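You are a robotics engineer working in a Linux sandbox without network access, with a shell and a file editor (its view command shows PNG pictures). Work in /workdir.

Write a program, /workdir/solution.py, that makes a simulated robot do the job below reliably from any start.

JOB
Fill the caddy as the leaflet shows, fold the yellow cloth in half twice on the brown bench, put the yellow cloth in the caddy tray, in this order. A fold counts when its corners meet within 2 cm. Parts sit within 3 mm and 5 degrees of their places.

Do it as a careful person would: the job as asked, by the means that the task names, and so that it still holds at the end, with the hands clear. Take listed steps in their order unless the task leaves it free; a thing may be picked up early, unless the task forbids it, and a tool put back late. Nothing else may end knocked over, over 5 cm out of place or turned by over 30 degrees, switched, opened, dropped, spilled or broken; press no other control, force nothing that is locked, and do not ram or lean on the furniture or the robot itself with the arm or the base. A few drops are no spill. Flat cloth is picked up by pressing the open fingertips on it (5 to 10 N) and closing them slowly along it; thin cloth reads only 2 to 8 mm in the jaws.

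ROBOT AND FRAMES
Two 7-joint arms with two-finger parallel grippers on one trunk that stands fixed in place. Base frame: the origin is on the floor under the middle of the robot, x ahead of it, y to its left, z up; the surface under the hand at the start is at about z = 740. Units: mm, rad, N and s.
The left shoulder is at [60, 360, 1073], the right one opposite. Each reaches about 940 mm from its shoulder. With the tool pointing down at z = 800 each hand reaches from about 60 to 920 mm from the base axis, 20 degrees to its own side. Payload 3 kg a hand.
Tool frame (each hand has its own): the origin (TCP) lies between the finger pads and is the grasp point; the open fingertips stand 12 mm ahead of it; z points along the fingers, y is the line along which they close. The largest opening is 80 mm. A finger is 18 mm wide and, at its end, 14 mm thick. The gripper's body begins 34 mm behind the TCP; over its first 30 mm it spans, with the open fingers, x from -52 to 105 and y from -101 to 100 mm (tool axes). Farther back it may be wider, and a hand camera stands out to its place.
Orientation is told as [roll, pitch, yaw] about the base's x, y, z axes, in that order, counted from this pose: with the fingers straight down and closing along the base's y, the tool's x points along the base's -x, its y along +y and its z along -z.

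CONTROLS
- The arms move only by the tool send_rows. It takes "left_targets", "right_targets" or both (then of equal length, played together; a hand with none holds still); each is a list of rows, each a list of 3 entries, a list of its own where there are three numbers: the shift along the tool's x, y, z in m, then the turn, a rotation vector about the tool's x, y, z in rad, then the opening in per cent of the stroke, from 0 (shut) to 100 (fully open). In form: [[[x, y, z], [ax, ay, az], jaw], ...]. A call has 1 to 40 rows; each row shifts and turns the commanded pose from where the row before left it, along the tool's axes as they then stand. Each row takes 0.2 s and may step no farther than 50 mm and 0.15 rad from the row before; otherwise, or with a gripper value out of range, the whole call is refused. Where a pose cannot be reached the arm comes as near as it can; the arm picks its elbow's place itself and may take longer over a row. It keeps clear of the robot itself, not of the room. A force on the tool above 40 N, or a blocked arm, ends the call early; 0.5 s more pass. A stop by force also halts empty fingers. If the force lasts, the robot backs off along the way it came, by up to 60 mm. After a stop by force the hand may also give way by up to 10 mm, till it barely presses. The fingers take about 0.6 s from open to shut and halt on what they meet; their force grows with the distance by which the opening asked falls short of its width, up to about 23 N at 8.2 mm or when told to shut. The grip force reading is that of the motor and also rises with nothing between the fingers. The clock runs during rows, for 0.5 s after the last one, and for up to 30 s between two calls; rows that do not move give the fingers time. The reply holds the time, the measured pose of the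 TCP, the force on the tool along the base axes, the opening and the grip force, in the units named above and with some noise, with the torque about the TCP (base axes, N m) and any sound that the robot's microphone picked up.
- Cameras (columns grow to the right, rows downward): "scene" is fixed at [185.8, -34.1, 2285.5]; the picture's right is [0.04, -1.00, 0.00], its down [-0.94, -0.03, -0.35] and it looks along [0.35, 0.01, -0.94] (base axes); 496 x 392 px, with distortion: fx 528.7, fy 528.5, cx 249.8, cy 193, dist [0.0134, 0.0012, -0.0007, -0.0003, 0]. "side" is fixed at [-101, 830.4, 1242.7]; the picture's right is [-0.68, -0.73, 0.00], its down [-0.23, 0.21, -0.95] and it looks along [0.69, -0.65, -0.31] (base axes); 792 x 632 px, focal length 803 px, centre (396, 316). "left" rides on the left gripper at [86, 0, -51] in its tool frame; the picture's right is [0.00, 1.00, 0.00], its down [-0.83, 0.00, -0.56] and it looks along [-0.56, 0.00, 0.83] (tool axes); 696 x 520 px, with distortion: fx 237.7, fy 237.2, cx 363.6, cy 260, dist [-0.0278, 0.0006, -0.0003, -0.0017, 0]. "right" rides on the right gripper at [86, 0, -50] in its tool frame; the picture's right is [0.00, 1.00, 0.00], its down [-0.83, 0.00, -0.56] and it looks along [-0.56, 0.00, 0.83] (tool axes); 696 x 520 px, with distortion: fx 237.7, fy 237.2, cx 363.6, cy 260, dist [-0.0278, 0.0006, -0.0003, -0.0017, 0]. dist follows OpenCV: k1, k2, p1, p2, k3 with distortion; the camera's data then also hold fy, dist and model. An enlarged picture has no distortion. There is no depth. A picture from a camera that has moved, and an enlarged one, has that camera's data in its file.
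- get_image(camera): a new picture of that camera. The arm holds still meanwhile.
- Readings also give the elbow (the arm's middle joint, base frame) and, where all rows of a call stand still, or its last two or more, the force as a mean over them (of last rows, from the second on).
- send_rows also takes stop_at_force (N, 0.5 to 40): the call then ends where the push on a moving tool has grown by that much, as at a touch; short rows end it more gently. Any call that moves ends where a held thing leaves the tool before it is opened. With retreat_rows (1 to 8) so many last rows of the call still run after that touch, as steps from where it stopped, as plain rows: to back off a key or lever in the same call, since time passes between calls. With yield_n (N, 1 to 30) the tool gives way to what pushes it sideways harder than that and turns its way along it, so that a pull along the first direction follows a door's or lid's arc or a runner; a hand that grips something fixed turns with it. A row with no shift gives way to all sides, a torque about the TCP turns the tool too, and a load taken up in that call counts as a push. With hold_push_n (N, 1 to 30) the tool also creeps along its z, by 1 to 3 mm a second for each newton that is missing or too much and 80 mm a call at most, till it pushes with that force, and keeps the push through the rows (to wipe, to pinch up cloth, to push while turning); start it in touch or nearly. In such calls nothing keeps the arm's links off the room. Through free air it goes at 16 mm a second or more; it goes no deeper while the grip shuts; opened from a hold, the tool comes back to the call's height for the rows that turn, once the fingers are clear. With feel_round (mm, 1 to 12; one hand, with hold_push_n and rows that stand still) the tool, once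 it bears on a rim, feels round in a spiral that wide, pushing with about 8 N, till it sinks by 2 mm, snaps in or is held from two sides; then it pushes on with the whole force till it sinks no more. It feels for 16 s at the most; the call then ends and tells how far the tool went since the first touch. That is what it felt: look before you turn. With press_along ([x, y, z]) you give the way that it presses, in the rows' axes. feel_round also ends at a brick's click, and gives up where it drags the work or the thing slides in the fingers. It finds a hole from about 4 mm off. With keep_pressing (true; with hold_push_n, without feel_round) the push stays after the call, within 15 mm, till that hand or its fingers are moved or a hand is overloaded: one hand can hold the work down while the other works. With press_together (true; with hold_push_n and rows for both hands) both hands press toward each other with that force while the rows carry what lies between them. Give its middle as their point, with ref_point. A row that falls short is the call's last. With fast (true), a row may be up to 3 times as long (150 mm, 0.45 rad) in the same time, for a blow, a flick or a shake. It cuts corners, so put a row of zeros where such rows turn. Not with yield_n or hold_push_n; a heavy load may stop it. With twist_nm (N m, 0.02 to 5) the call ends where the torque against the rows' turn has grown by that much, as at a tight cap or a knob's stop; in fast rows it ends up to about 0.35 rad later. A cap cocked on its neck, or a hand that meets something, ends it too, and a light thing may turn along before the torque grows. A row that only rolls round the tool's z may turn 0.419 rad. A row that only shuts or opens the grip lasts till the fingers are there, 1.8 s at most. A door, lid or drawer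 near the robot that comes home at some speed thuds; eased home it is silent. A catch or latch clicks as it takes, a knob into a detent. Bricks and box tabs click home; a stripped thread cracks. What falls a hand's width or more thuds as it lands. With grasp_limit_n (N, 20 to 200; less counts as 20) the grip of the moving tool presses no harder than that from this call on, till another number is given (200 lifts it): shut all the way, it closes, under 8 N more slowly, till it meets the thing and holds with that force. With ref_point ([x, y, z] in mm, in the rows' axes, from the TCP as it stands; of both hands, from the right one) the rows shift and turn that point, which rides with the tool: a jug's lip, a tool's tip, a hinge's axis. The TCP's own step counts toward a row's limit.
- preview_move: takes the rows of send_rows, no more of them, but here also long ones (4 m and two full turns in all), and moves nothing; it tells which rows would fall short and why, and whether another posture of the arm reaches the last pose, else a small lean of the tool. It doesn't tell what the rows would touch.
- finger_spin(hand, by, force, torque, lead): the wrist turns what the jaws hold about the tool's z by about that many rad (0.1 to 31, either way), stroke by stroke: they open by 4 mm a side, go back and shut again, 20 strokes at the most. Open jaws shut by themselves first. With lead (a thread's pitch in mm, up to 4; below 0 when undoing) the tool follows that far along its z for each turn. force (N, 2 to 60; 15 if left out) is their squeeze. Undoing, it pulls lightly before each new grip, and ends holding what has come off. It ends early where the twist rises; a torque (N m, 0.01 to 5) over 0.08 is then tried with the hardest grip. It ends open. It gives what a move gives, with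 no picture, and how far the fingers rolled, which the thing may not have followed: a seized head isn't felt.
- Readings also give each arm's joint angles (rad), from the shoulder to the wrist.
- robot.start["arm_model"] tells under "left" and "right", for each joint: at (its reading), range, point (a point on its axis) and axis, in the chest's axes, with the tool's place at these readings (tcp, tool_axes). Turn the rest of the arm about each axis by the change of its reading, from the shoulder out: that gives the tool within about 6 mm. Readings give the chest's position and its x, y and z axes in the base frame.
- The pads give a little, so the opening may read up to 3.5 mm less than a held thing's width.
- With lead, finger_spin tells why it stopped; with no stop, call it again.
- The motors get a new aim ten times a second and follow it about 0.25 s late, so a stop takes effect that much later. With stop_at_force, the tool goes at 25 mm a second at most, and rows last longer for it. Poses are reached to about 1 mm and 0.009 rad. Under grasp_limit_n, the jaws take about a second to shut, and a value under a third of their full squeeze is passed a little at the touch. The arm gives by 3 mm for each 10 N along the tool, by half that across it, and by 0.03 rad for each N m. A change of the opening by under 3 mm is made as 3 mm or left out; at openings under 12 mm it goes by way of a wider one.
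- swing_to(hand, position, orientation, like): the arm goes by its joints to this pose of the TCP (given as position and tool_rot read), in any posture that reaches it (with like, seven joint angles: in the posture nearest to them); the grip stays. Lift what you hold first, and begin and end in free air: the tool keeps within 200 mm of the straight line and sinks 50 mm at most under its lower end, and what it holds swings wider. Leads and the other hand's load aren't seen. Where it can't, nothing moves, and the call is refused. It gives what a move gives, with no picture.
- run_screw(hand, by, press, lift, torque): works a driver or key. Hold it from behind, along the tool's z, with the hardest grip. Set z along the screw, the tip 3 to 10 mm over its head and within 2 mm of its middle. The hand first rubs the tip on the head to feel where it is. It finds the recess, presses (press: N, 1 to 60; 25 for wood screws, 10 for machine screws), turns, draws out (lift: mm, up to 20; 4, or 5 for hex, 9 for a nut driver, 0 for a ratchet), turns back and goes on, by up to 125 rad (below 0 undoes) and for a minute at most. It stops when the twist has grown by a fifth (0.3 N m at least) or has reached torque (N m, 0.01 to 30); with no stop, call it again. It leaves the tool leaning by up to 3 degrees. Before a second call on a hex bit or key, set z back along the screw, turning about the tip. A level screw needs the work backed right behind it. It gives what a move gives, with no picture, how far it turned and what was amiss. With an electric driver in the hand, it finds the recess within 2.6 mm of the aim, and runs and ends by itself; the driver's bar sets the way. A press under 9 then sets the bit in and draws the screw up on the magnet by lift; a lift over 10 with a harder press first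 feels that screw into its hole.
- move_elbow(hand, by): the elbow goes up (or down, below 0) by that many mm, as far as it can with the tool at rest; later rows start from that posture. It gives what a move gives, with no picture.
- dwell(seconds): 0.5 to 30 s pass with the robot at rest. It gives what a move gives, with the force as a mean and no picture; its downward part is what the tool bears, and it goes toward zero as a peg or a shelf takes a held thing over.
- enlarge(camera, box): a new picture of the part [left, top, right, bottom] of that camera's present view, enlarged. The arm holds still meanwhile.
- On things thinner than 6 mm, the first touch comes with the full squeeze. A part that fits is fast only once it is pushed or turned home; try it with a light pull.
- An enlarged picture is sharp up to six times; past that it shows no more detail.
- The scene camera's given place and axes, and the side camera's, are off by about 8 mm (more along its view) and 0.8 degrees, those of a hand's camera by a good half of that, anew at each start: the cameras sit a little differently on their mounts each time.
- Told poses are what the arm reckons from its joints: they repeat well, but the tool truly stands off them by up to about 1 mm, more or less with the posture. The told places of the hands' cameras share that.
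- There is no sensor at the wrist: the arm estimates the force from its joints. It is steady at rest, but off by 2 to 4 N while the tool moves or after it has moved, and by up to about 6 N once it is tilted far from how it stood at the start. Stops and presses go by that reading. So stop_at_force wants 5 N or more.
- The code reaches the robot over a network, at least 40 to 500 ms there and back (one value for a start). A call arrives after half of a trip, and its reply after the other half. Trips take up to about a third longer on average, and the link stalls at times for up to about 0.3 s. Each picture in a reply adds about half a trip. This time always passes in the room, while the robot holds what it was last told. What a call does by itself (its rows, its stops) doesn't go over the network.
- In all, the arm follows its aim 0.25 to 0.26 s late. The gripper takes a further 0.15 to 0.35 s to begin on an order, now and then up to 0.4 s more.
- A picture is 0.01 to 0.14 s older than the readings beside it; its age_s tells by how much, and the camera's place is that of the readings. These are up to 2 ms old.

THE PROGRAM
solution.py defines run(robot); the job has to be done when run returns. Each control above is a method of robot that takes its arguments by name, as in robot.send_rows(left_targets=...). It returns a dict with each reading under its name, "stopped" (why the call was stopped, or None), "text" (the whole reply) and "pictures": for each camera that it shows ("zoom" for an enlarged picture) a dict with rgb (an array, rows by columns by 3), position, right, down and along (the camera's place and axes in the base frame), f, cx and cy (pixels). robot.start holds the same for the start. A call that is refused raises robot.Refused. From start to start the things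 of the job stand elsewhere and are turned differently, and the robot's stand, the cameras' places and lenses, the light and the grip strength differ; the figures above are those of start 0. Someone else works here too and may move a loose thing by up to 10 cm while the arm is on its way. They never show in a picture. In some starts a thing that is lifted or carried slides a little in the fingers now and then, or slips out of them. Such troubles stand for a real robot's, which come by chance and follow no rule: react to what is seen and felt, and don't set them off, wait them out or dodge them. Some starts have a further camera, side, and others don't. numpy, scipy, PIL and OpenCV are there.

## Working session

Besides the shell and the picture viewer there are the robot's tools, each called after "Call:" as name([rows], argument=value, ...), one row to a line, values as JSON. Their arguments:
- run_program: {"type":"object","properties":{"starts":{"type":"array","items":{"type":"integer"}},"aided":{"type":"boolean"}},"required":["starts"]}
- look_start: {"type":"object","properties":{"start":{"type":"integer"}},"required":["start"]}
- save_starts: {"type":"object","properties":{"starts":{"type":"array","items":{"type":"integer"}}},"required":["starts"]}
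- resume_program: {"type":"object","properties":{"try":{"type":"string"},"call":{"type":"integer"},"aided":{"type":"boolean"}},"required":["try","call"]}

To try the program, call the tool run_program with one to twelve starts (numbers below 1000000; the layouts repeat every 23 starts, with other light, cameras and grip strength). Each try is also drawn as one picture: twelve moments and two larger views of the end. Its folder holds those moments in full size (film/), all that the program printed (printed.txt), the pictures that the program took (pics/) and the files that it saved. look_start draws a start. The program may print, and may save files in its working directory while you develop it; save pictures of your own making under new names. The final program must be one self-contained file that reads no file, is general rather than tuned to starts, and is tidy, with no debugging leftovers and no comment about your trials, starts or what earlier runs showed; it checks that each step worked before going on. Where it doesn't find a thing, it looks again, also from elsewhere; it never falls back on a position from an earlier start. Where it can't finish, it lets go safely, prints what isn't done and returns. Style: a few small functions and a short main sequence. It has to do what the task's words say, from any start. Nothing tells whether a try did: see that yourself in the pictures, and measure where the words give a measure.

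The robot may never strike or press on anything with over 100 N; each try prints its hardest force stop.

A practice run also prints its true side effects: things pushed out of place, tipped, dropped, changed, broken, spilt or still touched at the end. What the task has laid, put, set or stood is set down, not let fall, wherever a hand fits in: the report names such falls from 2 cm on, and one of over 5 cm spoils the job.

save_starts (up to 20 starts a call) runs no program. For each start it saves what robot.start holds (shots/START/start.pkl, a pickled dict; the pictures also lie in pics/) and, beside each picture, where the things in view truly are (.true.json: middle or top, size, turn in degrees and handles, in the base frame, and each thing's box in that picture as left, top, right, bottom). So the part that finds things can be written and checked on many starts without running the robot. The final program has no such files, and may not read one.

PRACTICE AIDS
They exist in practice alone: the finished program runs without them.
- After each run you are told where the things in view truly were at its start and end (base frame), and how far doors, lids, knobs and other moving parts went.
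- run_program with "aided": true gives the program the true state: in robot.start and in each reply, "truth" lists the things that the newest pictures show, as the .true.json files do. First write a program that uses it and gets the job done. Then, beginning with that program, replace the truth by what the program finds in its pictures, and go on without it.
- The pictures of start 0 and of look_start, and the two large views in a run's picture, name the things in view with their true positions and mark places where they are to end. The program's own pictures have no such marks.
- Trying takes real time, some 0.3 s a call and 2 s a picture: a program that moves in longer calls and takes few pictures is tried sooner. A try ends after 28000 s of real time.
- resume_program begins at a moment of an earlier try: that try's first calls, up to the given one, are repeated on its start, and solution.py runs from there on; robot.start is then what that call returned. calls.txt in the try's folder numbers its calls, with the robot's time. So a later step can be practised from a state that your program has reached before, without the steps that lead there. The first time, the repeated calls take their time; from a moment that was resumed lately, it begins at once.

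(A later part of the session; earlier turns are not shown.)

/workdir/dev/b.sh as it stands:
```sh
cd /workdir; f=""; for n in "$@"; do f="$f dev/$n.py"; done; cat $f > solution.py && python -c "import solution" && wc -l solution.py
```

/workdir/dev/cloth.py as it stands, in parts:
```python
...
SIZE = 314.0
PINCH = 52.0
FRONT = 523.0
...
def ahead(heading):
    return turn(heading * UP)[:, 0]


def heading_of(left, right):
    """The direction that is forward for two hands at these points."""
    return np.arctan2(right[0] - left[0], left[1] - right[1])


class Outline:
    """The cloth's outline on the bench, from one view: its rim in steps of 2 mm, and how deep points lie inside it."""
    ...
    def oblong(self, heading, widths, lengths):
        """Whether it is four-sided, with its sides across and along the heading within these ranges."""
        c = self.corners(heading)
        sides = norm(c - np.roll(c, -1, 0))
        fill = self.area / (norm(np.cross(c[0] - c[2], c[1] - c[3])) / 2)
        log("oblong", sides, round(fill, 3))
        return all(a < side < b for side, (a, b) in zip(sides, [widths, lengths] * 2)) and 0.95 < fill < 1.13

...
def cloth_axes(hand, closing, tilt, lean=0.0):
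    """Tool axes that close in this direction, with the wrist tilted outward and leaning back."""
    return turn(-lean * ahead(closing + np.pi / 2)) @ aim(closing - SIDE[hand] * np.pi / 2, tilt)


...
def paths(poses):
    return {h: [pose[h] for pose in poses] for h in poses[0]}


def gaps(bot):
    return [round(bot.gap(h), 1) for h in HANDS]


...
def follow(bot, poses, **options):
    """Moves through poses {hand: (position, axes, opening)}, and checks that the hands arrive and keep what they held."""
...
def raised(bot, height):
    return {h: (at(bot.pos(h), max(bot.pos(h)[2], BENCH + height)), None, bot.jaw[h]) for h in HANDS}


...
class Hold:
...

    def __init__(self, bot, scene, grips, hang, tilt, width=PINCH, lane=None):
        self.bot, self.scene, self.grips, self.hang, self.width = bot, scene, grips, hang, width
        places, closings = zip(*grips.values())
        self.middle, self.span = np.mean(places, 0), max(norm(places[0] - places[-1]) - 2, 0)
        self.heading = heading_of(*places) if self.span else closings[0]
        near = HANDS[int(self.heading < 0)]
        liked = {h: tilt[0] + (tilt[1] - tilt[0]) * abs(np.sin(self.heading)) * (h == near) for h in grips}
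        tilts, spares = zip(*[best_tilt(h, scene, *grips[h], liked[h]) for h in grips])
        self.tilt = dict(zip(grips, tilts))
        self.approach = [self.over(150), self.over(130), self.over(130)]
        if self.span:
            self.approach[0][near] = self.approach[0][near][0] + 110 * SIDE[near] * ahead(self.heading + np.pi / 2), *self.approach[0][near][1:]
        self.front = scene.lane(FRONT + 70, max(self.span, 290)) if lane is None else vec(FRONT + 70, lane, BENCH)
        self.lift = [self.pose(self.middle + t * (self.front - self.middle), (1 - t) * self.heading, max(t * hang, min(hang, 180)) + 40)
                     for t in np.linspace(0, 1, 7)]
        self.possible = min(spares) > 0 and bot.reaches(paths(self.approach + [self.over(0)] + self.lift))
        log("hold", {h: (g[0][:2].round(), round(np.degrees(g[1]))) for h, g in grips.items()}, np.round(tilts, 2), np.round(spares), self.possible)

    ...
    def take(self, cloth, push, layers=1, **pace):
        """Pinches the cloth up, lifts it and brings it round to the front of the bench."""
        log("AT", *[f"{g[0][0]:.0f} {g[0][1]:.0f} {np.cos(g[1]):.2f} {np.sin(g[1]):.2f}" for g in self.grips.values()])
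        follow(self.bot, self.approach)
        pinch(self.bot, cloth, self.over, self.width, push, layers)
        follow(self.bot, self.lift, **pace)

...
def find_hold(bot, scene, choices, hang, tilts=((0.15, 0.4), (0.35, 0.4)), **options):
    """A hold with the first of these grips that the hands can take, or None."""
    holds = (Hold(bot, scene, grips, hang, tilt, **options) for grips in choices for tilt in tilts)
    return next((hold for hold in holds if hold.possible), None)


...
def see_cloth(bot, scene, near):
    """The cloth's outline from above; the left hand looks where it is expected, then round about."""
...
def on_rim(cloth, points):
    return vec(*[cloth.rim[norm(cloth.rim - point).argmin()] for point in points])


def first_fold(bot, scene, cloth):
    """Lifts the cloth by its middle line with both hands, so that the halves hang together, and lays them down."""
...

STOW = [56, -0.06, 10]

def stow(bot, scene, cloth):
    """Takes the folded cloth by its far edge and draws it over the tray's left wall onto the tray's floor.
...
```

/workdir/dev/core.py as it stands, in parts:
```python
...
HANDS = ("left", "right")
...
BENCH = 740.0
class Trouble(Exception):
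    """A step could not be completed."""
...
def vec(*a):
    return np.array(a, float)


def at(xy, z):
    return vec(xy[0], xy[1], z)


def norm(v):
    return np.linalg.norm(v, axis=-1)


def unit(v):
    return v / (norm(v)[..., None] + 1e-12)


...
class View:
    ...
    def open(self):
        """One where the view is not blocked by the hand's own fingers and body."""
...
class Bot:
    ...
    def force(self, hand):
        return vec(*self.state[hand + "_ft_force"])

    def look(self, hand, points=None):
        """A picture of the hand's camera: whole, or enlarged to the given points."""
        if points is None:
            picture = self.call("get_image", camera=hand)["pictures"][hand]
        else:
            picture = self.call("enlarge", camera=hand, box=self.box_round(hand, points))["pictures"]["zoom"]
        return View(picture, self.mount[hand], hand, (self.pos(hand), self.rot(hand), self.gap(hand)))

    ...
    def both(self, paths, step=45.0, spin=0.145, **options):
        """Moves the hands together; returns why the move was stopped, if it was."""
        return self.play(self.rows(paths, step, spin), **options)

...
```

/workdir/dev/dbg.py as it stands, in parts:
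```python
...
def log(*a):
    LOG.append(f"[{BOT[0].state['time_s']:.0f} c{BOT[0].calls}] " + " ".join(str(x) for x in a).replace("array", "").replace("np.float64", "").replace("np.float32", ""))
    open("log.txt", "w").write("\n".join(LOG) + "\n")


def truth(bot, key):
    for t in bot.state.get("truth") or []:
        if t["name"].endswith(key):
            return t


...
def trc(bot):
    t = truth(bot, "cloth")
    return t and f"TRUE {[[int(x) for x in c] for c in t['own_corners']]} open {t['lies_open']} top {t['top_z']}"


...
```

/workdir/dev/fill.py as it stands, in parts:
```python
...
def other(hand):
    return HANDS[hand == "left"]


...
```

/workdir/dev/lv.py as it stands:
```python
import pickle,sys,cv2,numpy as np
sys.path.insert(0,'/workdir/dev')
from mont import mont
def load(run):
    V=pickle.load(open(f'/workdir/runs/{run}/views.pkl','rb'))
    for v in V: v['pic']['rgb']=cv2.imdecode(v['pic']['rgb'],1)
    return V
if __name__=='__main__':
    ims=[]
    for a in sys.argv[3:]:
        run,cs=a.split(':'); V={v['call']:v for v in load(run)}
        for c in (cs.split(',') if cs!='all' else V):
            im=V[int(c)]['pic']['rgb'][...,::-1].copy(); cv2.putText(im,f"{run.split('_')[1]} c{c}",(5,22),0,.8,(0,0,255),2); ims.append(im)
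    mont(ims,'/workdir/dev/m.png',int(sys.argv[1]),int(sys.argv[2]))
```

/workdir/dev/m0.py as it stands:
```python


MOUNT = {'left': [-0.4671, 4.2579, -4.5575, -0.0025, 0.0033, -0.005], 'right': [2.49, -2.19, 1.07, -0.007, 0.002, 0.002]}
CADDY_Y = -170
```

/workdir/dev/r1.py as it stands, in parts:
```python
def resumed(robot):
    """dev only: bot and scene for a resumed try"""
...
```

```bash
cd /workdir; cat dev/c14.py dev/c13.py; grep -n "def \|class " dev/cloth_clip.py
```

```text
def rel(bot):
    c = vec(*truth(bot, "cloth")["own_corners"])
    return f"MISS {norm(c[:, None, :2] - c[:, :2]).max():.0f} rel {(c - c.mean(0))[:, :2].round().astype(int).tolist()} z {c[:, 2].astype(int).tolist()}"


def half_miss(bot):
    own = vec(*truth(bot, "cloth")["own_corners"])
    return np.sort(norm(own[:, None, :2] - own[:, :2]), 1)[:, 1].max()


def to_half(bot, scene, steps):
    whole = (SIZE - 12, SIZE + 12)
    last, held, best, stuck, near = None, {}, 0, 0, scene.cloth
    for _ in range(steps):
        cloth = see_cloth(bot, scene, near)
        near = scene.lane(680)
        try:
            if last == first_fold:
                log("FOLD1", half_miss(bot).round(), cloth.oblong(0, whole, whole), trc(bot))
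                if half_miss(bot) < 14:
                    return cloth
            if last == open_out and cloth.oblong(0, whole, (SIZE - 62, SIZE + 10)):
                last, held, best = first_fold, first_fold(bot, scene, cloth), 0
            else:
                best, stuck = (cloth.area, 0) if cloth.area > 1.06 * best or stuck > 2 else (best, stuck + 1)
                log("stuck", stuck)
                last, held = open_out, open_out(bot, scene, cloth, held, stuck)
                best *= stuck < 3
        except Trouble as trouble:
            log("TROUBLE", trouble, gaps(bot), trc(bot))
            last, held = None, recover(bot, scene) or held
    raise Trouble("no half")


def run(robot):
    bot = Bot(robot)
    scene = Scene()
    quick_clear(bot, scene)
    cloth = to_half(bot, scene, 11)
    rng = np.random.default_rng(int(abs(cloth.middle[0] * 1000)))
    flat = ((0.15, 0.0), (0.25, 0.0), (0.35, 0.0), (0.35, 0.1), (0.35, 0.2), (0.35, 0.35))
    tilted = ((0.15, 0.35), (0.25, 0.35), (0.35, 0.35))
    combos = [(w, t) for w in (40, 47, 55) for t in (flat, tilted)]
    for k in rng.permutation(6):
        width, tilts = combos[k]
        inset = rng.choice([7, 11]) + 2 * (tilts == tilted)
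        try:
            hold = second_hold(bot, scene, cloth, inset, width, tilts)
            log("TRY", width, inset, round(hold.tilt["right"], 2), round(half_miss(bot)))
            hold.take(cloth, 24, 9)
        except Trouble as trouble:
            log("TROUBLE", trouble)
        cloth = see_cloth(bot, scene, scene.lane(640))
    for k in range(4):
        try:
            log("TRY", 54, 11, 0.35, round(half_miss(bot)))
            second_fold(bot, scene, cloth)
            break
        except Trouble as trouble:
            log("TROUBLE", trouble)
        cloth = see_cloth(bot, scene, scene.lane(640))
    else:
        return
    cloth = see_cloth(bot, scene, vec(640, max(scene.caddy[1] + 295, 10), BENCH))
    cloth.oblong(cloth.heading(), (0, 1), (0, 1))
    log("FOLD2", round(np.degrees(cloth.heading())), rel(bot))
    stow(bot, scene, cloth)
    log("STOWED", rel(bot))


import glob
VARIANTS = [("double", 14), ("seq", 12), ("plain", 12)]
BASE = 47


def rel(bot):
    c = vec(*truth(bot, "cloth")["own_corners"])
    return f"MISS {norm(c[:, None, :2] - c[:, :2]).max():.0f} rel {(c - c.mean(0))[:, :2].round().astype(int).tolist()} z {c[:, 2].astype(int).tolist()}"


def run(robot):
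    bot, scene = resumed(robot)
    n = max([int(p.split("/")[-1][:3]) for p in glob.glob("/workdir/runs/*")], default=-1)
    mode, inset = VARIANTS[(n - BASE - 1) % len(VARIANTS)]
    log("VARIANT", n, mode, inset)
    cloth = see_cloth(bot, scene, scene.lane(600))
    corners = cloth.corners(0)
    ends = on_rim(cloth, corners[[3, 0]] + 0.5 * (corners[[2, 1]] - corners[[3, 0]]))
    grips = {h: (end, heading_of(*ends)) for h, end in zip(HANDS, ends + inset * unit(ends[::-1] - ends))}
    w = 56
    hold = find_hold(bot, scene, [grips], 110 if mode == "double" else 130, (0.15, 0.25, 0.35), width=w, lane=125)
    over = hold.over
    snap = lambda: bot.look("right", bot.pos("right") + square(36, 36) - [0, 0, 8])
    follow(bot, hold.approach)
    follow(bot, [over(12)] * 2, step=30)
    shut = [w] * 4 + list(np.linspace(w, 0, 8)) + [0]
    if mode == "double":
        press(bot, HANDS, [w] * 4 + list(np.linspace(w, 9, 7)) + [9], 25)
        bot.both(paths([over(9, 14), over(9, 14), over(12, 30), over(12), over(12), over(12)]))
        log("first", trc(bot))
        snap()
        press(bot, HANDS, shut, 25)
    elif mode == "seq":
        press(bot, ["right"], shut, 25)
        bot.move("right", *[over(4, 0)["right"]] * 3)
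        log("first", gaps(bot), trc(bot))
        snap()
        press(bot, ["left"], shut, 25)
    else:
        press(bot, HANDS, shut, 25)
        snap()
    log("shut", gaps(bot))
    bot.both(paths([over(z, 0) for z in (8, 20, 20)]))
    log("pinched", gaps(bot), trc(bot))
    snap()
    follow(bot, [over(90, 0)] * 2, step=18)
    log("pinched", gaps(bot), trc(bot))
    snap()
    follow(bot, hold.lift, step=18, spin=0.1)
    snap()
    hold.lay(20, 20, step=14)
    cloth = see_cloth(bot, scene, vec(640, 140, BENCH))
    cloth.oblong(cloth.heading(), (0, 1), (0, 1))
    log("FOLDED", round(np.degrees(cloth.heading())), rel(bot))
    print(mode, rel(bot))
10:def ahead(heading):
14:def heading_of(left, right):
19:class Outline:
22:    def __init__(self, view, near, level=BENCH + 2, reach=400):
41:    def depth(self, points):
44:    def still_in(self, view):
52:    def angles(self, chord):
57:    def tips(self):
63:    def corners(self, heading):
67:    def oblong(self, heading, widths, lengths):
75:    def spot_near(self, point, heading, turns=(0.0,)):
86:def opening_grips(cloth, held):
109:def tool_at(tip, axes, opening=0.0):
114:def cloth_axes(hand, closing, tilt, lean=0.0):
119:def best_tilt(hand, scene, place, closing, liked=0.15, lean=0.0):
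123:    def spare(tilt):
131:def paths(poses):
135:def gaps(bot):
139:def holds_cloth(bot, hand):
143:def follow(bot, poses, **options):
154:def raised(bot, height):
158:def withdraw(bot, hand):
170:def press(bot, hands, openings):
177:def pinch(bot, cloth, over, width=PINCH):
191:class Hold:
194:    def __init__(self, bot, scene, grips, drop, width, more_tilt):
210:    def over(self, height, opening=None):
214:    def side(self, hand, middle, heading=0.0):
217:    def pose(self, middle, heading, height, lean=0.0, opening=0.0):
220:    def take(self, cloth, **pace):
227:    def stretch(self):
235:    def lay(self, margin, layers, **pace):
253:def find_hold(bot, scene, choices, drop, width):
263:def see_cloth(bot, scene, near):
282:def drag_out(bot, scene, hand):
293:def shake_out(bot, scene, cloth, held):
303:            def over(height, opening=PINCH):
315:def open_out(bot, scene, cloth, held, stuck):
325:def on_rim(cloth, points):
329:def first_fold(bot, scene, cloth):
341:def second_fold(bot, scene, cloth):
352:    def left(x, y, z, opening=0.0):
355:    def right(x, y, z, opening=0.0, rolled=0.0):
359:    def laying(dy=0):
385:def recover(bot, scene):
399:def fold_cloth(bot, scene):
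```

```bash
cd /workdir; sed -n 325,385p dev/cloth_clip.py
```

```text
def on_rim(cloth, points):
    return vec(*[cloth.rim[norm(cloth.rim - point).argmin()] for point in points])


def first_fold(bot, scene, cloth):
    """Lifts the cloth by its middle line, so that the halves hang together, and lays them with their open edge just over the bench's."""
    near, far = cloth.corners(0)[:2], cloth.corners(0)[:1:-1]
    ends = on_rim(cloth, near + SIZE / 2 * unit(far - near))
    grips = {h: (end, heading_of(*ends)) for h, end in zip(HANDS, ends + 14 * unit(ends[::-1] - ends))}
    hold = find_hold(bot, scene, [grips], SIZE / 2, PINCH)
    if hold is None:
        raise Trouble("the middle of the cloth is out of reach")
    hold.take(cloth, step=22, spin=0.1)
    return hold.lay(-7, 2, step=14)


def second_fold(bot, scene, cloth):
    """Folds the doubled cloth likewise, along the bench's edge.

    Pinching would slide the layers of the open edge apart, so the right hand takes that by its faces, where it overhangs."""
    corners = cloth.corners(0)
    closed, opened = on_rim(cloth, (corners[2:].mean(0), corners[:2].mean(0)))
    way = unit(closed - opened)
    pleat, clip = closed - 20 * way, opened + (FRONT - 3 - opened[0]) / way[0] * way
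    hang = (SIZE - PINCH) / 2
    log("second", closed, opened)

    def left(x, y, z, opening=0.0):
        return tool_at(at(pleat, BENCH) + [x, y, z], cloth_axes("left", heading_of(pleat, clip), 0.15), opening)

    def right(x, y, z, opening=0.0, rolled=0.0):
        axes = turn([-rolled * np.pi / 2, 0, 0]) @ cloth_axes("right", 0, 0, np.radians(60 + 30 * min(1, 2 * rolled)))
        return at(clip, BENCH) + [x, y, z] - 12 * axes[:, 2], axes, opening

    def laying(dy=0):
        return [{"left": left(31, y + dy, z), "right": right(32, y + dy + 17 * np.sin(rolled * np.pi / 2), z + 17 * np.cos(rolled * np.pi / 2) + 4 * rolled, 0, rolled)}
                for y, z, rolled in ((-120, hang + 8, 0), (-80, hang - 6, 0.15), (-40, hang - 25, 0.35), (-10, 66, 0.65), (20, 30, 0.95), (50, 14, 1))]

    follow(bot, [{"right": right(-90, -60, 110, 60)}])
    follow(bot, [{"left": left(0, 0, z, PINCH), "right": right(-45, 0, 8, 60)} for z in (130, 130)])
    for dy in (0, -110, -225, -300):
        rows = bot.rows(paths([{"left": left(0, dy, 0), "right": right(0, dy, 2)}] + laying(dy)), 120, 0.4)
        log(dy, bot.keeps_apart(rows), len(rows["left"]), bot.robot.preview_move(**{h + "_targets": r for h, r in rows.items()})["text"][:200])
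    follow(bot, [{"right": right(0, 0, 2, 60)}] * 2, step=15)
    bot.move("right", *[(None, None, opening) for opening in (45, 30, 20, 10, 0)])
    bot.grip("right", 0)
    log("clip", gaps(bot), bot.force("right"), trc(bot))
    pinch(bot, cloth, lambda z, opening=PINCH: {"left": left(0, 0, z, opening)})
    follow(bot, [{"left": left(x - 1, y, z), "right": right(x, y, z + 17)} for x, y, z in ((0, 0, 30), (32, 0, hang + 30), (32, -130, hang + 30))], step=18)
    bot.look("right")
    log("hang", gaps(bot), trc(bot))
    follow(bot, laying(), step=12)
    bot.look("right")
    log("laid", gaps(bot), trc(bot))
    bot.both({"left": [(None, None, 26)], "right": [(None, None, 14)]})
    bot.both({"left": [left(31, 92, 20, 26), left(31, 92, 140, 26)], "right": [right(-30, 67, 18, 14, 1), right(-60, 67, 140, 14, 0.5)]}, step=14)
    bot.move("right", right(-90, -60, 160, 14))
    return []


def recover(bot, scene):
```

View /workdir/start0/pics/000_scene.png

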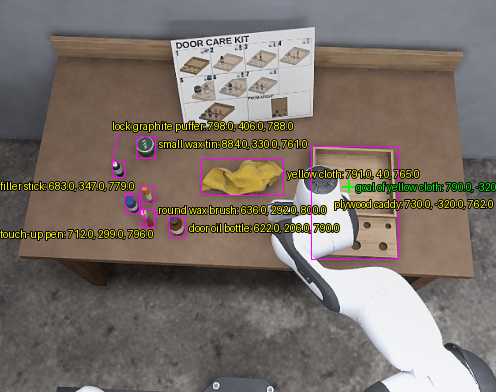

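View /workdir/start0/pics/000_side.png

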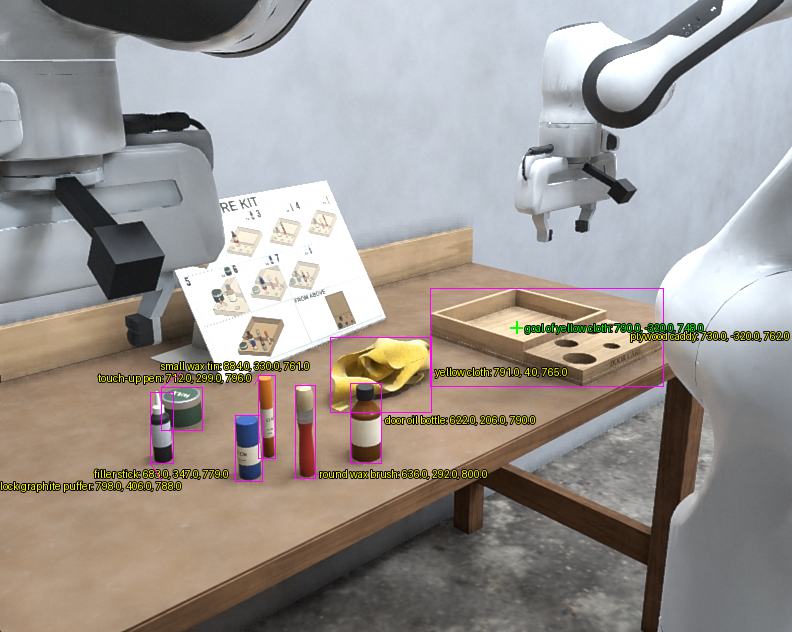

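```bash
cd /workdir; cp dev/cloth.py dev/cloth_051.py
cat > dev/c15.py <<'E'


def rel(bot):
    c = vec(*truth(bot, "cloth")["own_corners"])
    return f"MISS {norm(c[:, None, :2] - c[:, :2]).max():.0f} rel {(c - c.mean(0))[:, :2].round().astype(int).tolist()} z {c[:, 2].astype(int).tolist()}"


def half_miss(bot):
    own = vec(*truth(bot, "cloth")["own_corners"])
    return np.sort(norm(own[:, None, :2] - own[:, :2]), 1)[:, 1].max()


def run(robot):
    bot, scene = resumed(robot)
    cloth = see_cloth(bot, scene, scene.lane(660))
    first_fold(bot, scene, cloth)
    cloth = see_cloth(bot, scene, vec(660, 200, BENCH))
    log("FOLD1", half_miss(bot).round(), cloth.oblong(0, (0, 1), (0, 1)), cloth.corners(0)[:, :2].round().tolist(), trc(bot))
    second_fold(bot, scene, cloth)
    cloth = see_cloth(bot, scene, vec(610, 140, BENCH))
    cloth.oblong(cloth.heading(), (0, 1), (0, 1))
    log("FOLD2", round(np.degrees(cloth.heading())), rel(bot))
    stow(bot, scene, cloth)
    log("STOWED", rel(bot))
E
python - <<'E'
import re
s=open('dev/cloth.py').read()
a=s.index('def first_fold'); b=s.index('STOW = [')
new='''def first_fold(bot, scene, cloth):
    """Lifts the cloth by its middle line, so that the halves hang together, and draws them over the bench's edge.

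    The hands swing round as they go, and leave the doubled cloth with one end over that edge."""
    near, far = cloth.corners(0)[:2], cloth.corners(0)[:1:-1]
    ends = on_rim(cloth, near + (SIZE / 2 - 2) * unit(far - near))
    grips = {h: (end, heading_of(*ends)) for h, end in zip(HANDS, ends + 22 * unit(ends[::-1] - ends))}
    y0 = 150
    hold = find_hold(bot, scene, [grips], 127, ((0.0, 0.0),), width=58, lane=y0 + 285)
    if hold is None:
        raise Trouble("the middle of the cloth is out of reach")

    def pose(x, y, height, degrees, lean=0.0, opening=0.0):
        heading = np.radians(degrees)
        return hold.pose(vec(FRONT + x, y0 + y, 0) + hold.span / 2 * ahead(heading + np.pi / 2), heading, height, lean, opening)

    hold.take(cloth, 15, step=22, spin=0.1)
    follow(bot, [pose(-80, 150, 167, 0)] * 4, step=14)
    log("hang", gaps(bot), trc(bot))
    for way in ([(-80, 150, 73, 0), (-3, 140, 45, -15), (22, 115, 25, -45)], [(22, 80, 18, -75, 0.06)], [(7, 45, 14, -92, 0.1), (-5, 0, 11, -90, 0.11)]):
        follow(bot, [pose(*p) for p in way], step=14, spin=0.06)
        bot.look("left")
        log("swing", gaps(bot), trc(bot))
    bot.both({h: [(None, None, 26)] for h in HANDS})
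    bot.both(paths([pose(-5, -45, 9.5, -90, 0.11, 26)]), step=14)
    follow(bot, [raised(bot, 140)])
    return {}


def clipping(points, height, lean=1.05, opening=0.0):
    """Poses of both hands with their fingertips this high over the points, and one finger under the other."""
    axes = {h: cloth_axes(h, 0, 0.25, lean) for h in HANDS}
    return {h: (at(point, BENCH + height) - 12 * axes[h][:, 2], axes[h], opening) for h, point in zip(HANDS, points)}


def second_fold(bot, scene, cloth):
    """Takes the overhanging corners by their faces, draws the cloth onto the bench other end last, and lays them back on that end."""
    corners = cloth.corners(0)
    sides = unit(corners[[3, 2]] - corners[:2])
    depth = (FRONT - 5 - corners[:2, :1]) / sides[:, :1]
    inward = 18 * unit(corners[1::-1] - corners[:2])
    clips = corners[:2] + depth * sides + inward * [0, 1, 0]
    log("clips", clips[:, :2].round().tolist(), depth.ravel())
    lane = max(scene.caddy[1] + 295, 10)

    def line(x):
        return vec(FRONT + x, lane, 0) + norm(clips[0] - clips[1]) / 2 * vec((0, 1, 0), (0, -1, 0))

    follow(bot, [clipping(clips + vec((-70, 60, 0), (-70, -60, 0)), 150, 0.8, 60)] + [clipping(clips - [50, 0, 0], 8, opening=60)] * 2)
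    bot.look("left")
    follow(bot, [clipping(clips, 2, opening=60)] * 2, step=15)
    bot.both({h: [(None, None, opening) for opening in (45, 30, 20, 10, 0, 0)] for h in HANDS})
    bot.look("left")
    log("clip", gaps(bot), bot.force("left"), bot.force("right"), trc(bot))
    follow(bot, [clipping(clips, 40), clipping(clips - [20, 0, 0], 200, 0.6), clipping(line(-70), 280, 0.4)] + [clipping(line(-70), 200, 0.4)] * 3, step=20, spin=0.1)
    log("hang", gaps(bot), trc(bot))
    follow(bot, [clipping(line(150), 90, 0.4), clipping(line(270), 50, 0.4)], step=18)
    log("drawn", gaps(bot), trc(bot))
    follow(bot, [clipping(line(175), 135, 0.4)] * 2, step=14)
    view = bot.look("left")
    under = Outline(view, line(80).mean(0)).corners(0)[:2]
    log("apex", under[:, :2].round().tolist(), trc(bot))
    goal = under + depth * [1, 0, 0] + 18 * unit(under[::-1] - under)
    goal = goal.mean(0) + norm(clips[0] - clips[1]) / 2 * unit(goal - goal[::-1])
    follow(bot, [clipping(goal + [70, 0, 0], 90, 0.8), clipping(goal + [20, 0, 0], 45), clipping(goal, 21), clipping(goal, 21)], step=12, spin=0.08)
    bot.look("left")
    log("laid", gaps(bot), trc(bot))
    bot.both({h: [(None, None, 14)] for h in HANDS})
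    follow(bot, [clipping(goal - [45, 0, 0], 21, opening=14)], step=10)
    follow(bot, [clipping(goal + vec((-70, 60, 0), (-70, -60, 0)), 150, 0.8, 14)])
    return {}


'''
open('dev/cloth.py','w').write(s[:a]+new+s[b:])
E
python dev/mk.py 013_start1 71 2>&1 | tail -1; cat dev/m0.py; cat dev/mk.py; sh dev/b.sh core items fill cloth r1 m0 c15 dbg
```

```text
['69 141.2 s send_rows', '70 141.3 s get_image']


MOUNT = {'left': [-0.4671, 4.2579, -4.5575, -0.0025, 0.0033, -0.005], 'right': [0.0, 0.0, 0.0, 0.0, 0.0, 0.0]}
CADDY_Y = -170.0
# mk.py run c : writes dev/m0.py (MOUNT, CADDY_Y) and prints the try's call number of my call c (a view)
import sys; sys.path.insert(0,'/workdir/dev')
from lv import load
run,c=sys.argv[1],int(sys.argv[2]); V=load(run); v=[x for x in V if x['call']==c][0]
m=V[-1].get('mounts') or {x['hand']:x['mount'] for x in V}
y=[t for x in V for t in (x['truth'] or []) if t['name'].endswith('bench')][0]['top'][1]-320
open('/workdir/dev/m0.py','w').write(f"\n\nMOUNT = { {h:[round(float(a),4) for a in m[h]] for h in m} }\nCADDY_Y = {y}\n")
print([l.strip() for l in open(f'/workdir/runs/{run}/calls.txt') if l[0].isdigit() and abs(float(l.split()[1])-v['t'])<0.15])
1572 solution.py
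```

```bash
cd /workdir; cat > dev/m0.py <<'E'


MOUNT = {'left': [-0.4671, 4.2579, -4.5575, -0.0025, 0.0033, -0.005], 'right': [2.49, -2.19, 1.07, -0.007, 0.002, 0.002]}
CADDY_Y = -170
E
sh dev/b.sh core items fill cloth r1 m0 c15 dbg; cat dev/last.py
```

```text
1572 solution.py
# print log of the newest run(s) and montage chosen views counted from the end
import sys,os,glob; sys.path.insert(0,'/workdir/dev')
from lv import *
r=sorted(glob.glob('/workdir/runs/*'))[-1]; name=os.path.basename(r)
print(name); os.system(f"grep -v '^    \\|^  File' {r}/log.txt | cut -c1-230; tail -2 {r}/calls.txt; date")
c=[v['call'] for v in load(name)]
if len(sys.argv)>1:
    k=[c[int(a)] for a in sys.argv[1:]]; n=min(3,len(k))
    os.system(f"python /workdir/dev/lv.py {n} {min(630,1500//n)} {name}:{','.join(map(str,k))}")
```

Call:
resume_program(try="runs/013_start1", call=71, aided=true)

```text
start 1: the program ran to its end; ended at 146 s after 7 calls; force stops 0; side effects: ck oil on the floor; ck brush on the floor; ck pen on the floor; ck filler on the floor; ck graphite on the floor; picture: runs/052_start1/film.png
truly, at the start (base frame, mm): door oil bottle middle [587.0, 335.0, 790.0], turned 36.0 degrees; round wax brush middle [849.0, 415.0, 800.0], turned -83.0 degrees; touch-up pen middle [739.0, 313.0, 796.0], turned -101.0 degrees; small wax tin middle [785.0, 642.0, 761.0], turned 128.0 degrees; filler stick middle [945.0, 463.0, 779.0], turned -108.0 degrees; lock graphite puffer middle [665.0, 331.0, 788.0], turned -121.0 degrees; yellow cloth middle [746.0, 227.0, 760.0], its own corners [[691.0, 232.0, 741.0], [744.0, 120.0, 741.0], [753.0, 212.0, 796.0], [802.0, 356.0, 741.0]], 25% lying open; brown bench top [871.0, 150.0, 740.0], turned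 -90.0 degrees; caddy tray top [790.0, -170.0, 748.0], turned -90.0 degrees; plywood caddy middle [730.0, -170.0, 762.0], turned -90.0 degrees
truly, at the end (base frame, mm): door oil bottle middle [292.0, 572.0, 20.0], turned 84.0 degrees; round wax brush middle [481.0, 565.0, 11.0], turned -88.0 degrees; touch-up pen middle [-1378.0, -184.0, 8.0], turned -36.0 degrees; small wax tin middle [785.0, 642.0, 761.0], turned 128.0 degrees; filler stick middle [806.0, 554.0, 14.0], turned -91.0 degrees; lock graphite puffer middle [-143.0, 1057.0, 12.0], turned -58.0 degrees; yellow cloth middle [705.0, 161.0, 741.0], its own corners [[798.0, 14.0, 747.0], [568.0, 0.0, 754.0], [551.0, 313.0, 741.0], [785.0, 324.0, 745.0]], 87% lying open; brown bench top [871.0, 150.0, 740.0], turned -90.0 degrees; caddy tray top [790.0, -170.0, 748.0], turned -90.0 degrees
<run_path>.Trouble: the middle of the cloth is out of reach
```

```bash
cd /workdir; python dev/last.py
```

```text
[145 c6] SEEN 0.89 True TRUE [[798, 14, 747], [568, 0, 754], [551, 313, 741], [785, 324, 745]] open 0.87 top 754.0
[145 c6] hold {'left': (([708., 296.]), 3), 'right': (([724.,  26.]), 3)} [ 0.  -0.1] [18. 15.] False
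[145 c6] Traceback (most recent call last):
<run_path>.Trouble: the middle of the cloth is out of reach

[145 c6] real 11
77 145.4 s enlarge
78 145.6 s preview_move
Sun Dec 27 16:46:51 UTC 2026
052_start1
```

```bash
cd /workdir; python - <<'E'
s=open('dev/cloth.py').read()
s=s.replace("width=PINCH, lane=None):","width=PINCH, front=None):")
s=s.replace("if lane is None else vec(FRONT + 70, lane, BENCH)","if front is None else front")
s=s.replace("y0 = 150\n","y0 = 120\n").replace("lane=y0 + 285)","front=vec(FRONT - 40, y0 + 265, BENCH))")
s=s.replace("pose(-80, 150, 167, 0)","pose(-80, 130, 167, 0)").replace("[(-80, 150, 73, 0), (-3, 140, 45, -15), (22, 115, 25, -45)]","[(-80, 130, 73, 0), (-3, 125, 45, -15), (22, 108, 25, -45)]")
open('dev/cloth.py','w').write(s)
E
sh dev/b.sh core items fill cloth r1 m0 c15 dbg
```

```text
1572 solution.py
```

Call:
resume_program(try="runs/013_start1", call=71, aided=true)

```text
start 1: the program ran to its end; ended at 185 s after 19 calls; force stops 0; side effects: ck oil on the floor; ck brush on the floor; ck pen on the floor; ck filler on the floor; ck graphite on the floor; ck cloth is still touched; picture: runs/053_start1/film.png
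truly, at the start (base frame, mm): door oil bottle middle [587.0, 335.0, 790.0], turned 36.0 degrees; round wax brush middle [849.0, 415.0, 800.0], turned -83.0 degrees; touch-up pen middle [739.0, 313.0, 796.0], turned -101.0 degrees; small wax tin middle [785.0, 642.0, 761.0], turned 128.0 degrees; filler stick middle [945.0, 463.0, 779.0], turned -108.0 degrees; lock graphite puffer middle [665.0, 331.0, 788.0], turned -121.0 degrees; yellow cloth middle [746.0, 227.0, 760.0], its own corners [[691.0, 232.0, 741.0], [744.0, 120.0, 741.0], [753.0, 212.0, 796.0], [802.0, 356.0, 741.0]], 25% lying open; brown bench top [871.0, 150.0, 740.0], turned -90.0 degrees; caddy tray top [790.0, -170.0, 748.0], turned -90.0 degrees; plywood caddy middle [730.0, -170.0, 762.0], turned -90.0 degrees
truly, at the end (base frame, mm): door oil bottle middle [292.0, 572.0, 20.0], turned 84.0 degrees; round wax brush middle [481.0, 565.0, 11.0], turned -88.0 degrees; small wax tin middle [785.0, 642.0, 761.0], turned 128.0 degrees; filler stick middle [806.0, 554.0, 14.0], turned -91.0 degrees; lock graphite puffer middle [-143.0, 1057.0, 12.0], turned -58.0 degrees; yellow cloth middle [668.0, 240.0, 744.0], its own corners [[503.0, 293.0, 740.0], [512.0, 301.0, 754.0], [824.0, 321.0, 742.0], [820.0, 314.0, 741.0]], 47% lying open; brown bench top [871.0, 150.0, 740.0], turned -90.0 degrees; caddy tray top [790.0, -170.0, 748.0], turned -90.0 degrees; leaflet middle [1034.0, 186.0, 873.0], turned -94.0 degrees; plywood caddy middle [730.0, -170.0, 762.0], turned -90.0 degrees
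opped}")
<run_path>.Trouble: a hand did not get there: None
```

```bash
cd /workdir; python dev/last.py
```

```text
[145 c6] SEEN 0.89 True TRUE [[798, 14, 747], [568, 0, 754], [551, 313, 741], [785, 324, 745]] open 0.87 top 754.0
[145 c6] hold {'left': (([708., 296.]), 3), 'right': (([724.,  25.]), 3)} [ 0.  -0.1] [18. 15.] True
[145 c6] AT 708 296 1.00 0.06 724 25 1.00 0.06
[150 c8] still 1.0 1253
[162 c10] shut [7.3, 6.7] [(1.5), (1.6)]
[164 c11] pinched [2.5, 2.5] TRUE [[780, 13, 745], [592, 1, 754], [571, 314, 741], [763, 321, 745]] open 0.76 top 771.0
[172 c13] hang [2.5, 2.5] TRUE [[450, 226, 772], [433, 231, 772], [455, 544, 770], [460, 542, 768]] open 0.1 top 928.0
[179 c15] swing [2.5, 2.5] TRUE [[493, 291, 676], [481, 303, 682], [665, 525, 742], [666, 516, 741]] open 0.45 top 785.0
[182 c17] swing [2.8, 2.5] TRUE [[489, 307, 736], [495, 315, 750], [798, 399, 742], [794, 391, 741]] open 0.47 top 779.0
[185 c18] SHORT {'left': (([801.6, 194.4, 768.7]), ([787.4 , 121.32, 764.46])), 'right': (([534.7, 174.2, 768.9]), ([519.2 , 121.31, 765.3 ]))} ['(row 7: the arm would meet the other arm; short by 13.0 mm and 0.035 rad)']
[185 c18] Traceback (most recent call last):
<run_path>.Trouble: a hand did not get there: None

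[185 c18] real 217
89 182.2 s get_image
90 185.1 s send_rows
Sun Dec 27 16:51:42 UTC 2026
053_start1
```

```bash
cd /workdir; ls runs/053_start1/film; python dev/last.py -2 -1 > /dev/null
```

```text
00_141s.png
01_141s.png
02_150s.png
03_150s.png
04_162s.png
05_162s.png
06_172s.png
07_172s.png
08_182s.png
09_182s.png
10_185s.png
11_185s.png
```

View /workdir/runs/053_start1/film.png

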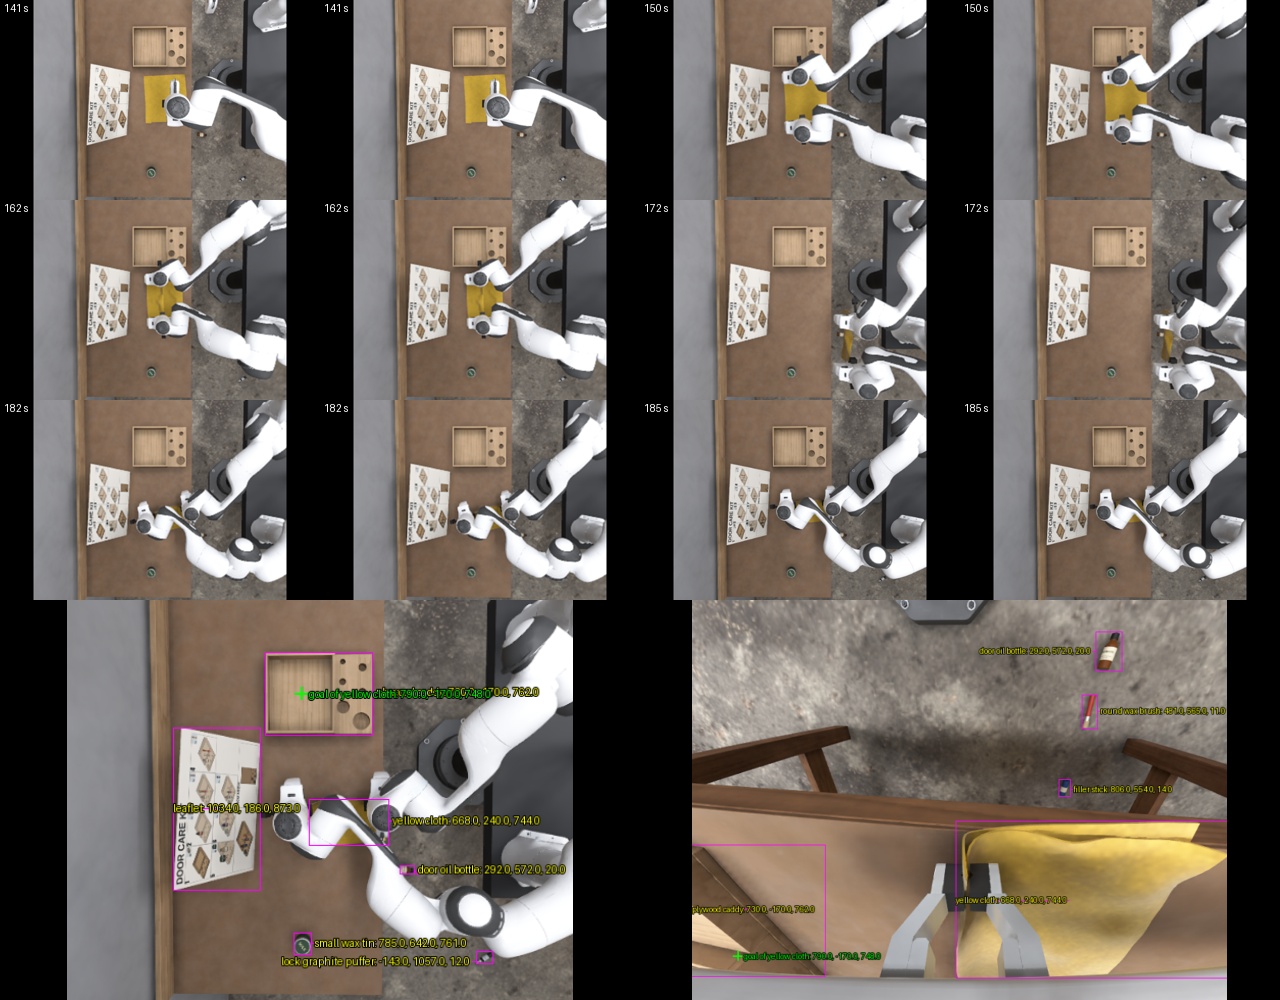

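```bash
cd /workdir; python - <<'E'
s=open('dev/cloth.py').read()
s=s.replace("""        return hold.pose(vec(FRONT + x, y0 + y, 0) + hold.span / 2 * ahead(heading + np.pi / 2), heading, height, lean, opening)
""","""        middle = vec(FRONT + x, y0 + y, 0) + hold.span / 2 * ahead(heading + np.pi / 2)
        return {h: hold.pose(middle, heading, height, lean * k, opening)[h] for h, k in zip(HANDS, (0.27, -0.12))}
""")
s=s.replace("""[(22, 80, 18, -75, 0.06)], [(7, 45, 14, -92, 0.1), (-5, 0, 11, -90, 0.11)]""","""[(20, 80, 18, -75, 0.7)], [(5, 45, 14, -90, 1), (-7, 0, 11, -90, 1)]""").replace("pose(-5, -45, 9.5, -90, 0.11, 26)","pose(-7, -45, 9.5, -90, 1, 26)")
open('dev/cloth.py','w').write(s)
E
sh dev/b.sh core items fill cloth r1 m0 c15 dbg
```

```text
1573 solution.py
```

Call:
resume_program(try="runs/013_start1", call=71, aided=true)

```text
start 1: the program ran to its end; ended at 206 s after 28 calls; force stops 0; side effects: ck oil on the floor; ck brush on the floor; ck pen on the floor; ck filler on the floor; ck graphite on the floor; picture: runs/054_start1/film.png
truly, at the start (base frame, mm): door oil bottle middle [587.0, 335.0, 790.0], turned 36.0 degrees; round wax brush middle [849.0, 415.0, 800.0], turned -83.0 degrees; touch-up pen middle [739.0, 313.0, 796.0], turned -101.0 degrees; small wax tin middle [785.0, 642.0, 761.0], turned 128.0 degrees; filler stick middle [945.0, 463.0, 779.0], turned -108.0 degrees; lock graphite puffer middle [665.0, 331.0, 788.0], turned -121.0 degrees; yellow cloth middle [746.0, 227.0, 760.0], its own corners [[691.0, 232.0, 741.0], [744.0, 120.0, 741.0], [753.0, 212.0, 796.0], [802.0, 356.0, 741.0]], 25% lying open; brown bench top [871.0, 150.0, 740.0], turned -90.0 degrees; caddy tray top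 [790.0, -170.0, 748.0], turned -90.0 degrees; plywood caddy middle [730.0, -170.0, 762.0], turned -90.0 degrees
truly, at the end (base frame, mm): door oil bottle middle [292.0, 572.0, 20.0], turned 84.0 degrees; round wax brush middle [481.0, 565.0, 11.0], turned -88.0 degrees; small wax tin middle [785.0, 642.0, 761.0], turned 128.0 degrees; filler stick middle [806.0, 554.0, 14.0], turned -91.0 degrees; lock graphite puffer middle [-143.0, 1057.0, 12.0], turned -58.0 degrees; yellow cloth middle [654.0, 176.0, 741.0], its own corners [[504.0, 255.0, 728.0], [503.0, 256.0, 746.0], [817.0, 242.0, 742.0], [813.0, 234.0, 741.0]], 51% lying open; brown bench top [871.0, 150.0, 740.0], turned -90.0 degrees; caddy tray top [790.0, -170.0, 748.0], turned -90.0 degrees; plywood caddy middle [730.0, -170.0, 762.0], turned -90.0 degrees
opped}")
<run_path>.Trouble: a hand did not get there: None
```

```bash
cd /workdir; python dev/last.py
```

```text
[146 c6] SEEN 0.89 True TRUE [[798, 14, 747], [568, 0, 754], [551, 313, 741], [785, 324, 745]] open 0.87 top 754.0
[146 c6] hold {'left': (([707., 296.]), 3), 'right': (([722.,  26.]), 3)} [ 0.  -0.1] [18. 15.] True
[146 c6] AT 707 296 1.00 0.05 722 26 1.00 0.05
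[151 c8] still 1.0 1225
[162 c10] shut [7.0, 6.7] [(1.4), (1.6)]
[164 c11] pinched [2.5, 2.5] TRUE [[779, 11, 745], [590, 1, 754], [570, 313, 741], [762, 320, 745]] open 0.76 top 770.0
[172 c13] hang [2.5, 2.5] TRUE [[450, 226, 768], [433, 230, 771], [441, 545, 769], [443, 541, 769]] open 0.11 top 926.0
[179 c15] swing [2.5, 2.5] TRUE [[498, 301, 671], [482, 305, 679], [665, 525, 742], [667, 517, 741]] open 0.44 top 786.0
[182 c17] swing [2.5, 2.5] TRUE [[490, 323, 733], [493, 324, 746], [802, 391, 742], [800, 384, 741]] open 0.47 top 779.0
[185 c19] swing [2.8, 2.5] TRUE [[501, 255, 734], [503, 256, 747], [817, 242, 741], [813, 234, 741]] open 0.46 top 773.0
[200 c26] SEEN 0.52 True TRUE [[504, 255, 728], [503, 256, 746], [817, 242, 742], [813, 234, 741]] open 0.51 top 754.0
[200 c26] oblong [151.93 316.87 158.04 316.8 ] 1.049
[200 c26] FOLD1 9.0 False [[504.0, 259.0], [499.0, 107.0], [816.0, 85.0], [820.0, 243.0]] TRUE [[504, 255, 728], [503, 256, 746], [817, 242, 742], [813, 234, 741]] open 0.51 top 754.0
[200 c26] clips [[518.0, 240.0], [518.0, 124.0]] [14.07 18.63]
[206 c27] SHORT {'left': (([446.7, 279.5, 840.7]), ([457.91, 243.11, 753.79])), 'right': (([452. ,  91. , 827.1]), ([457.91, 120.72, 753.79]))} ['(row 19: joint 2, 5 at its end (1 is at the shoulder); short by 16.0 mm and 0.035 ra
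[206 c27] Traceback (most recent call last):
<run_path>.Trouble: a hand did not get there: None

[206 c27] real 287
98 200.3 s enlarge
99 206.0 s send_rows
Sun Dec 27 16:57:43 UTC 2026
054_start1
```

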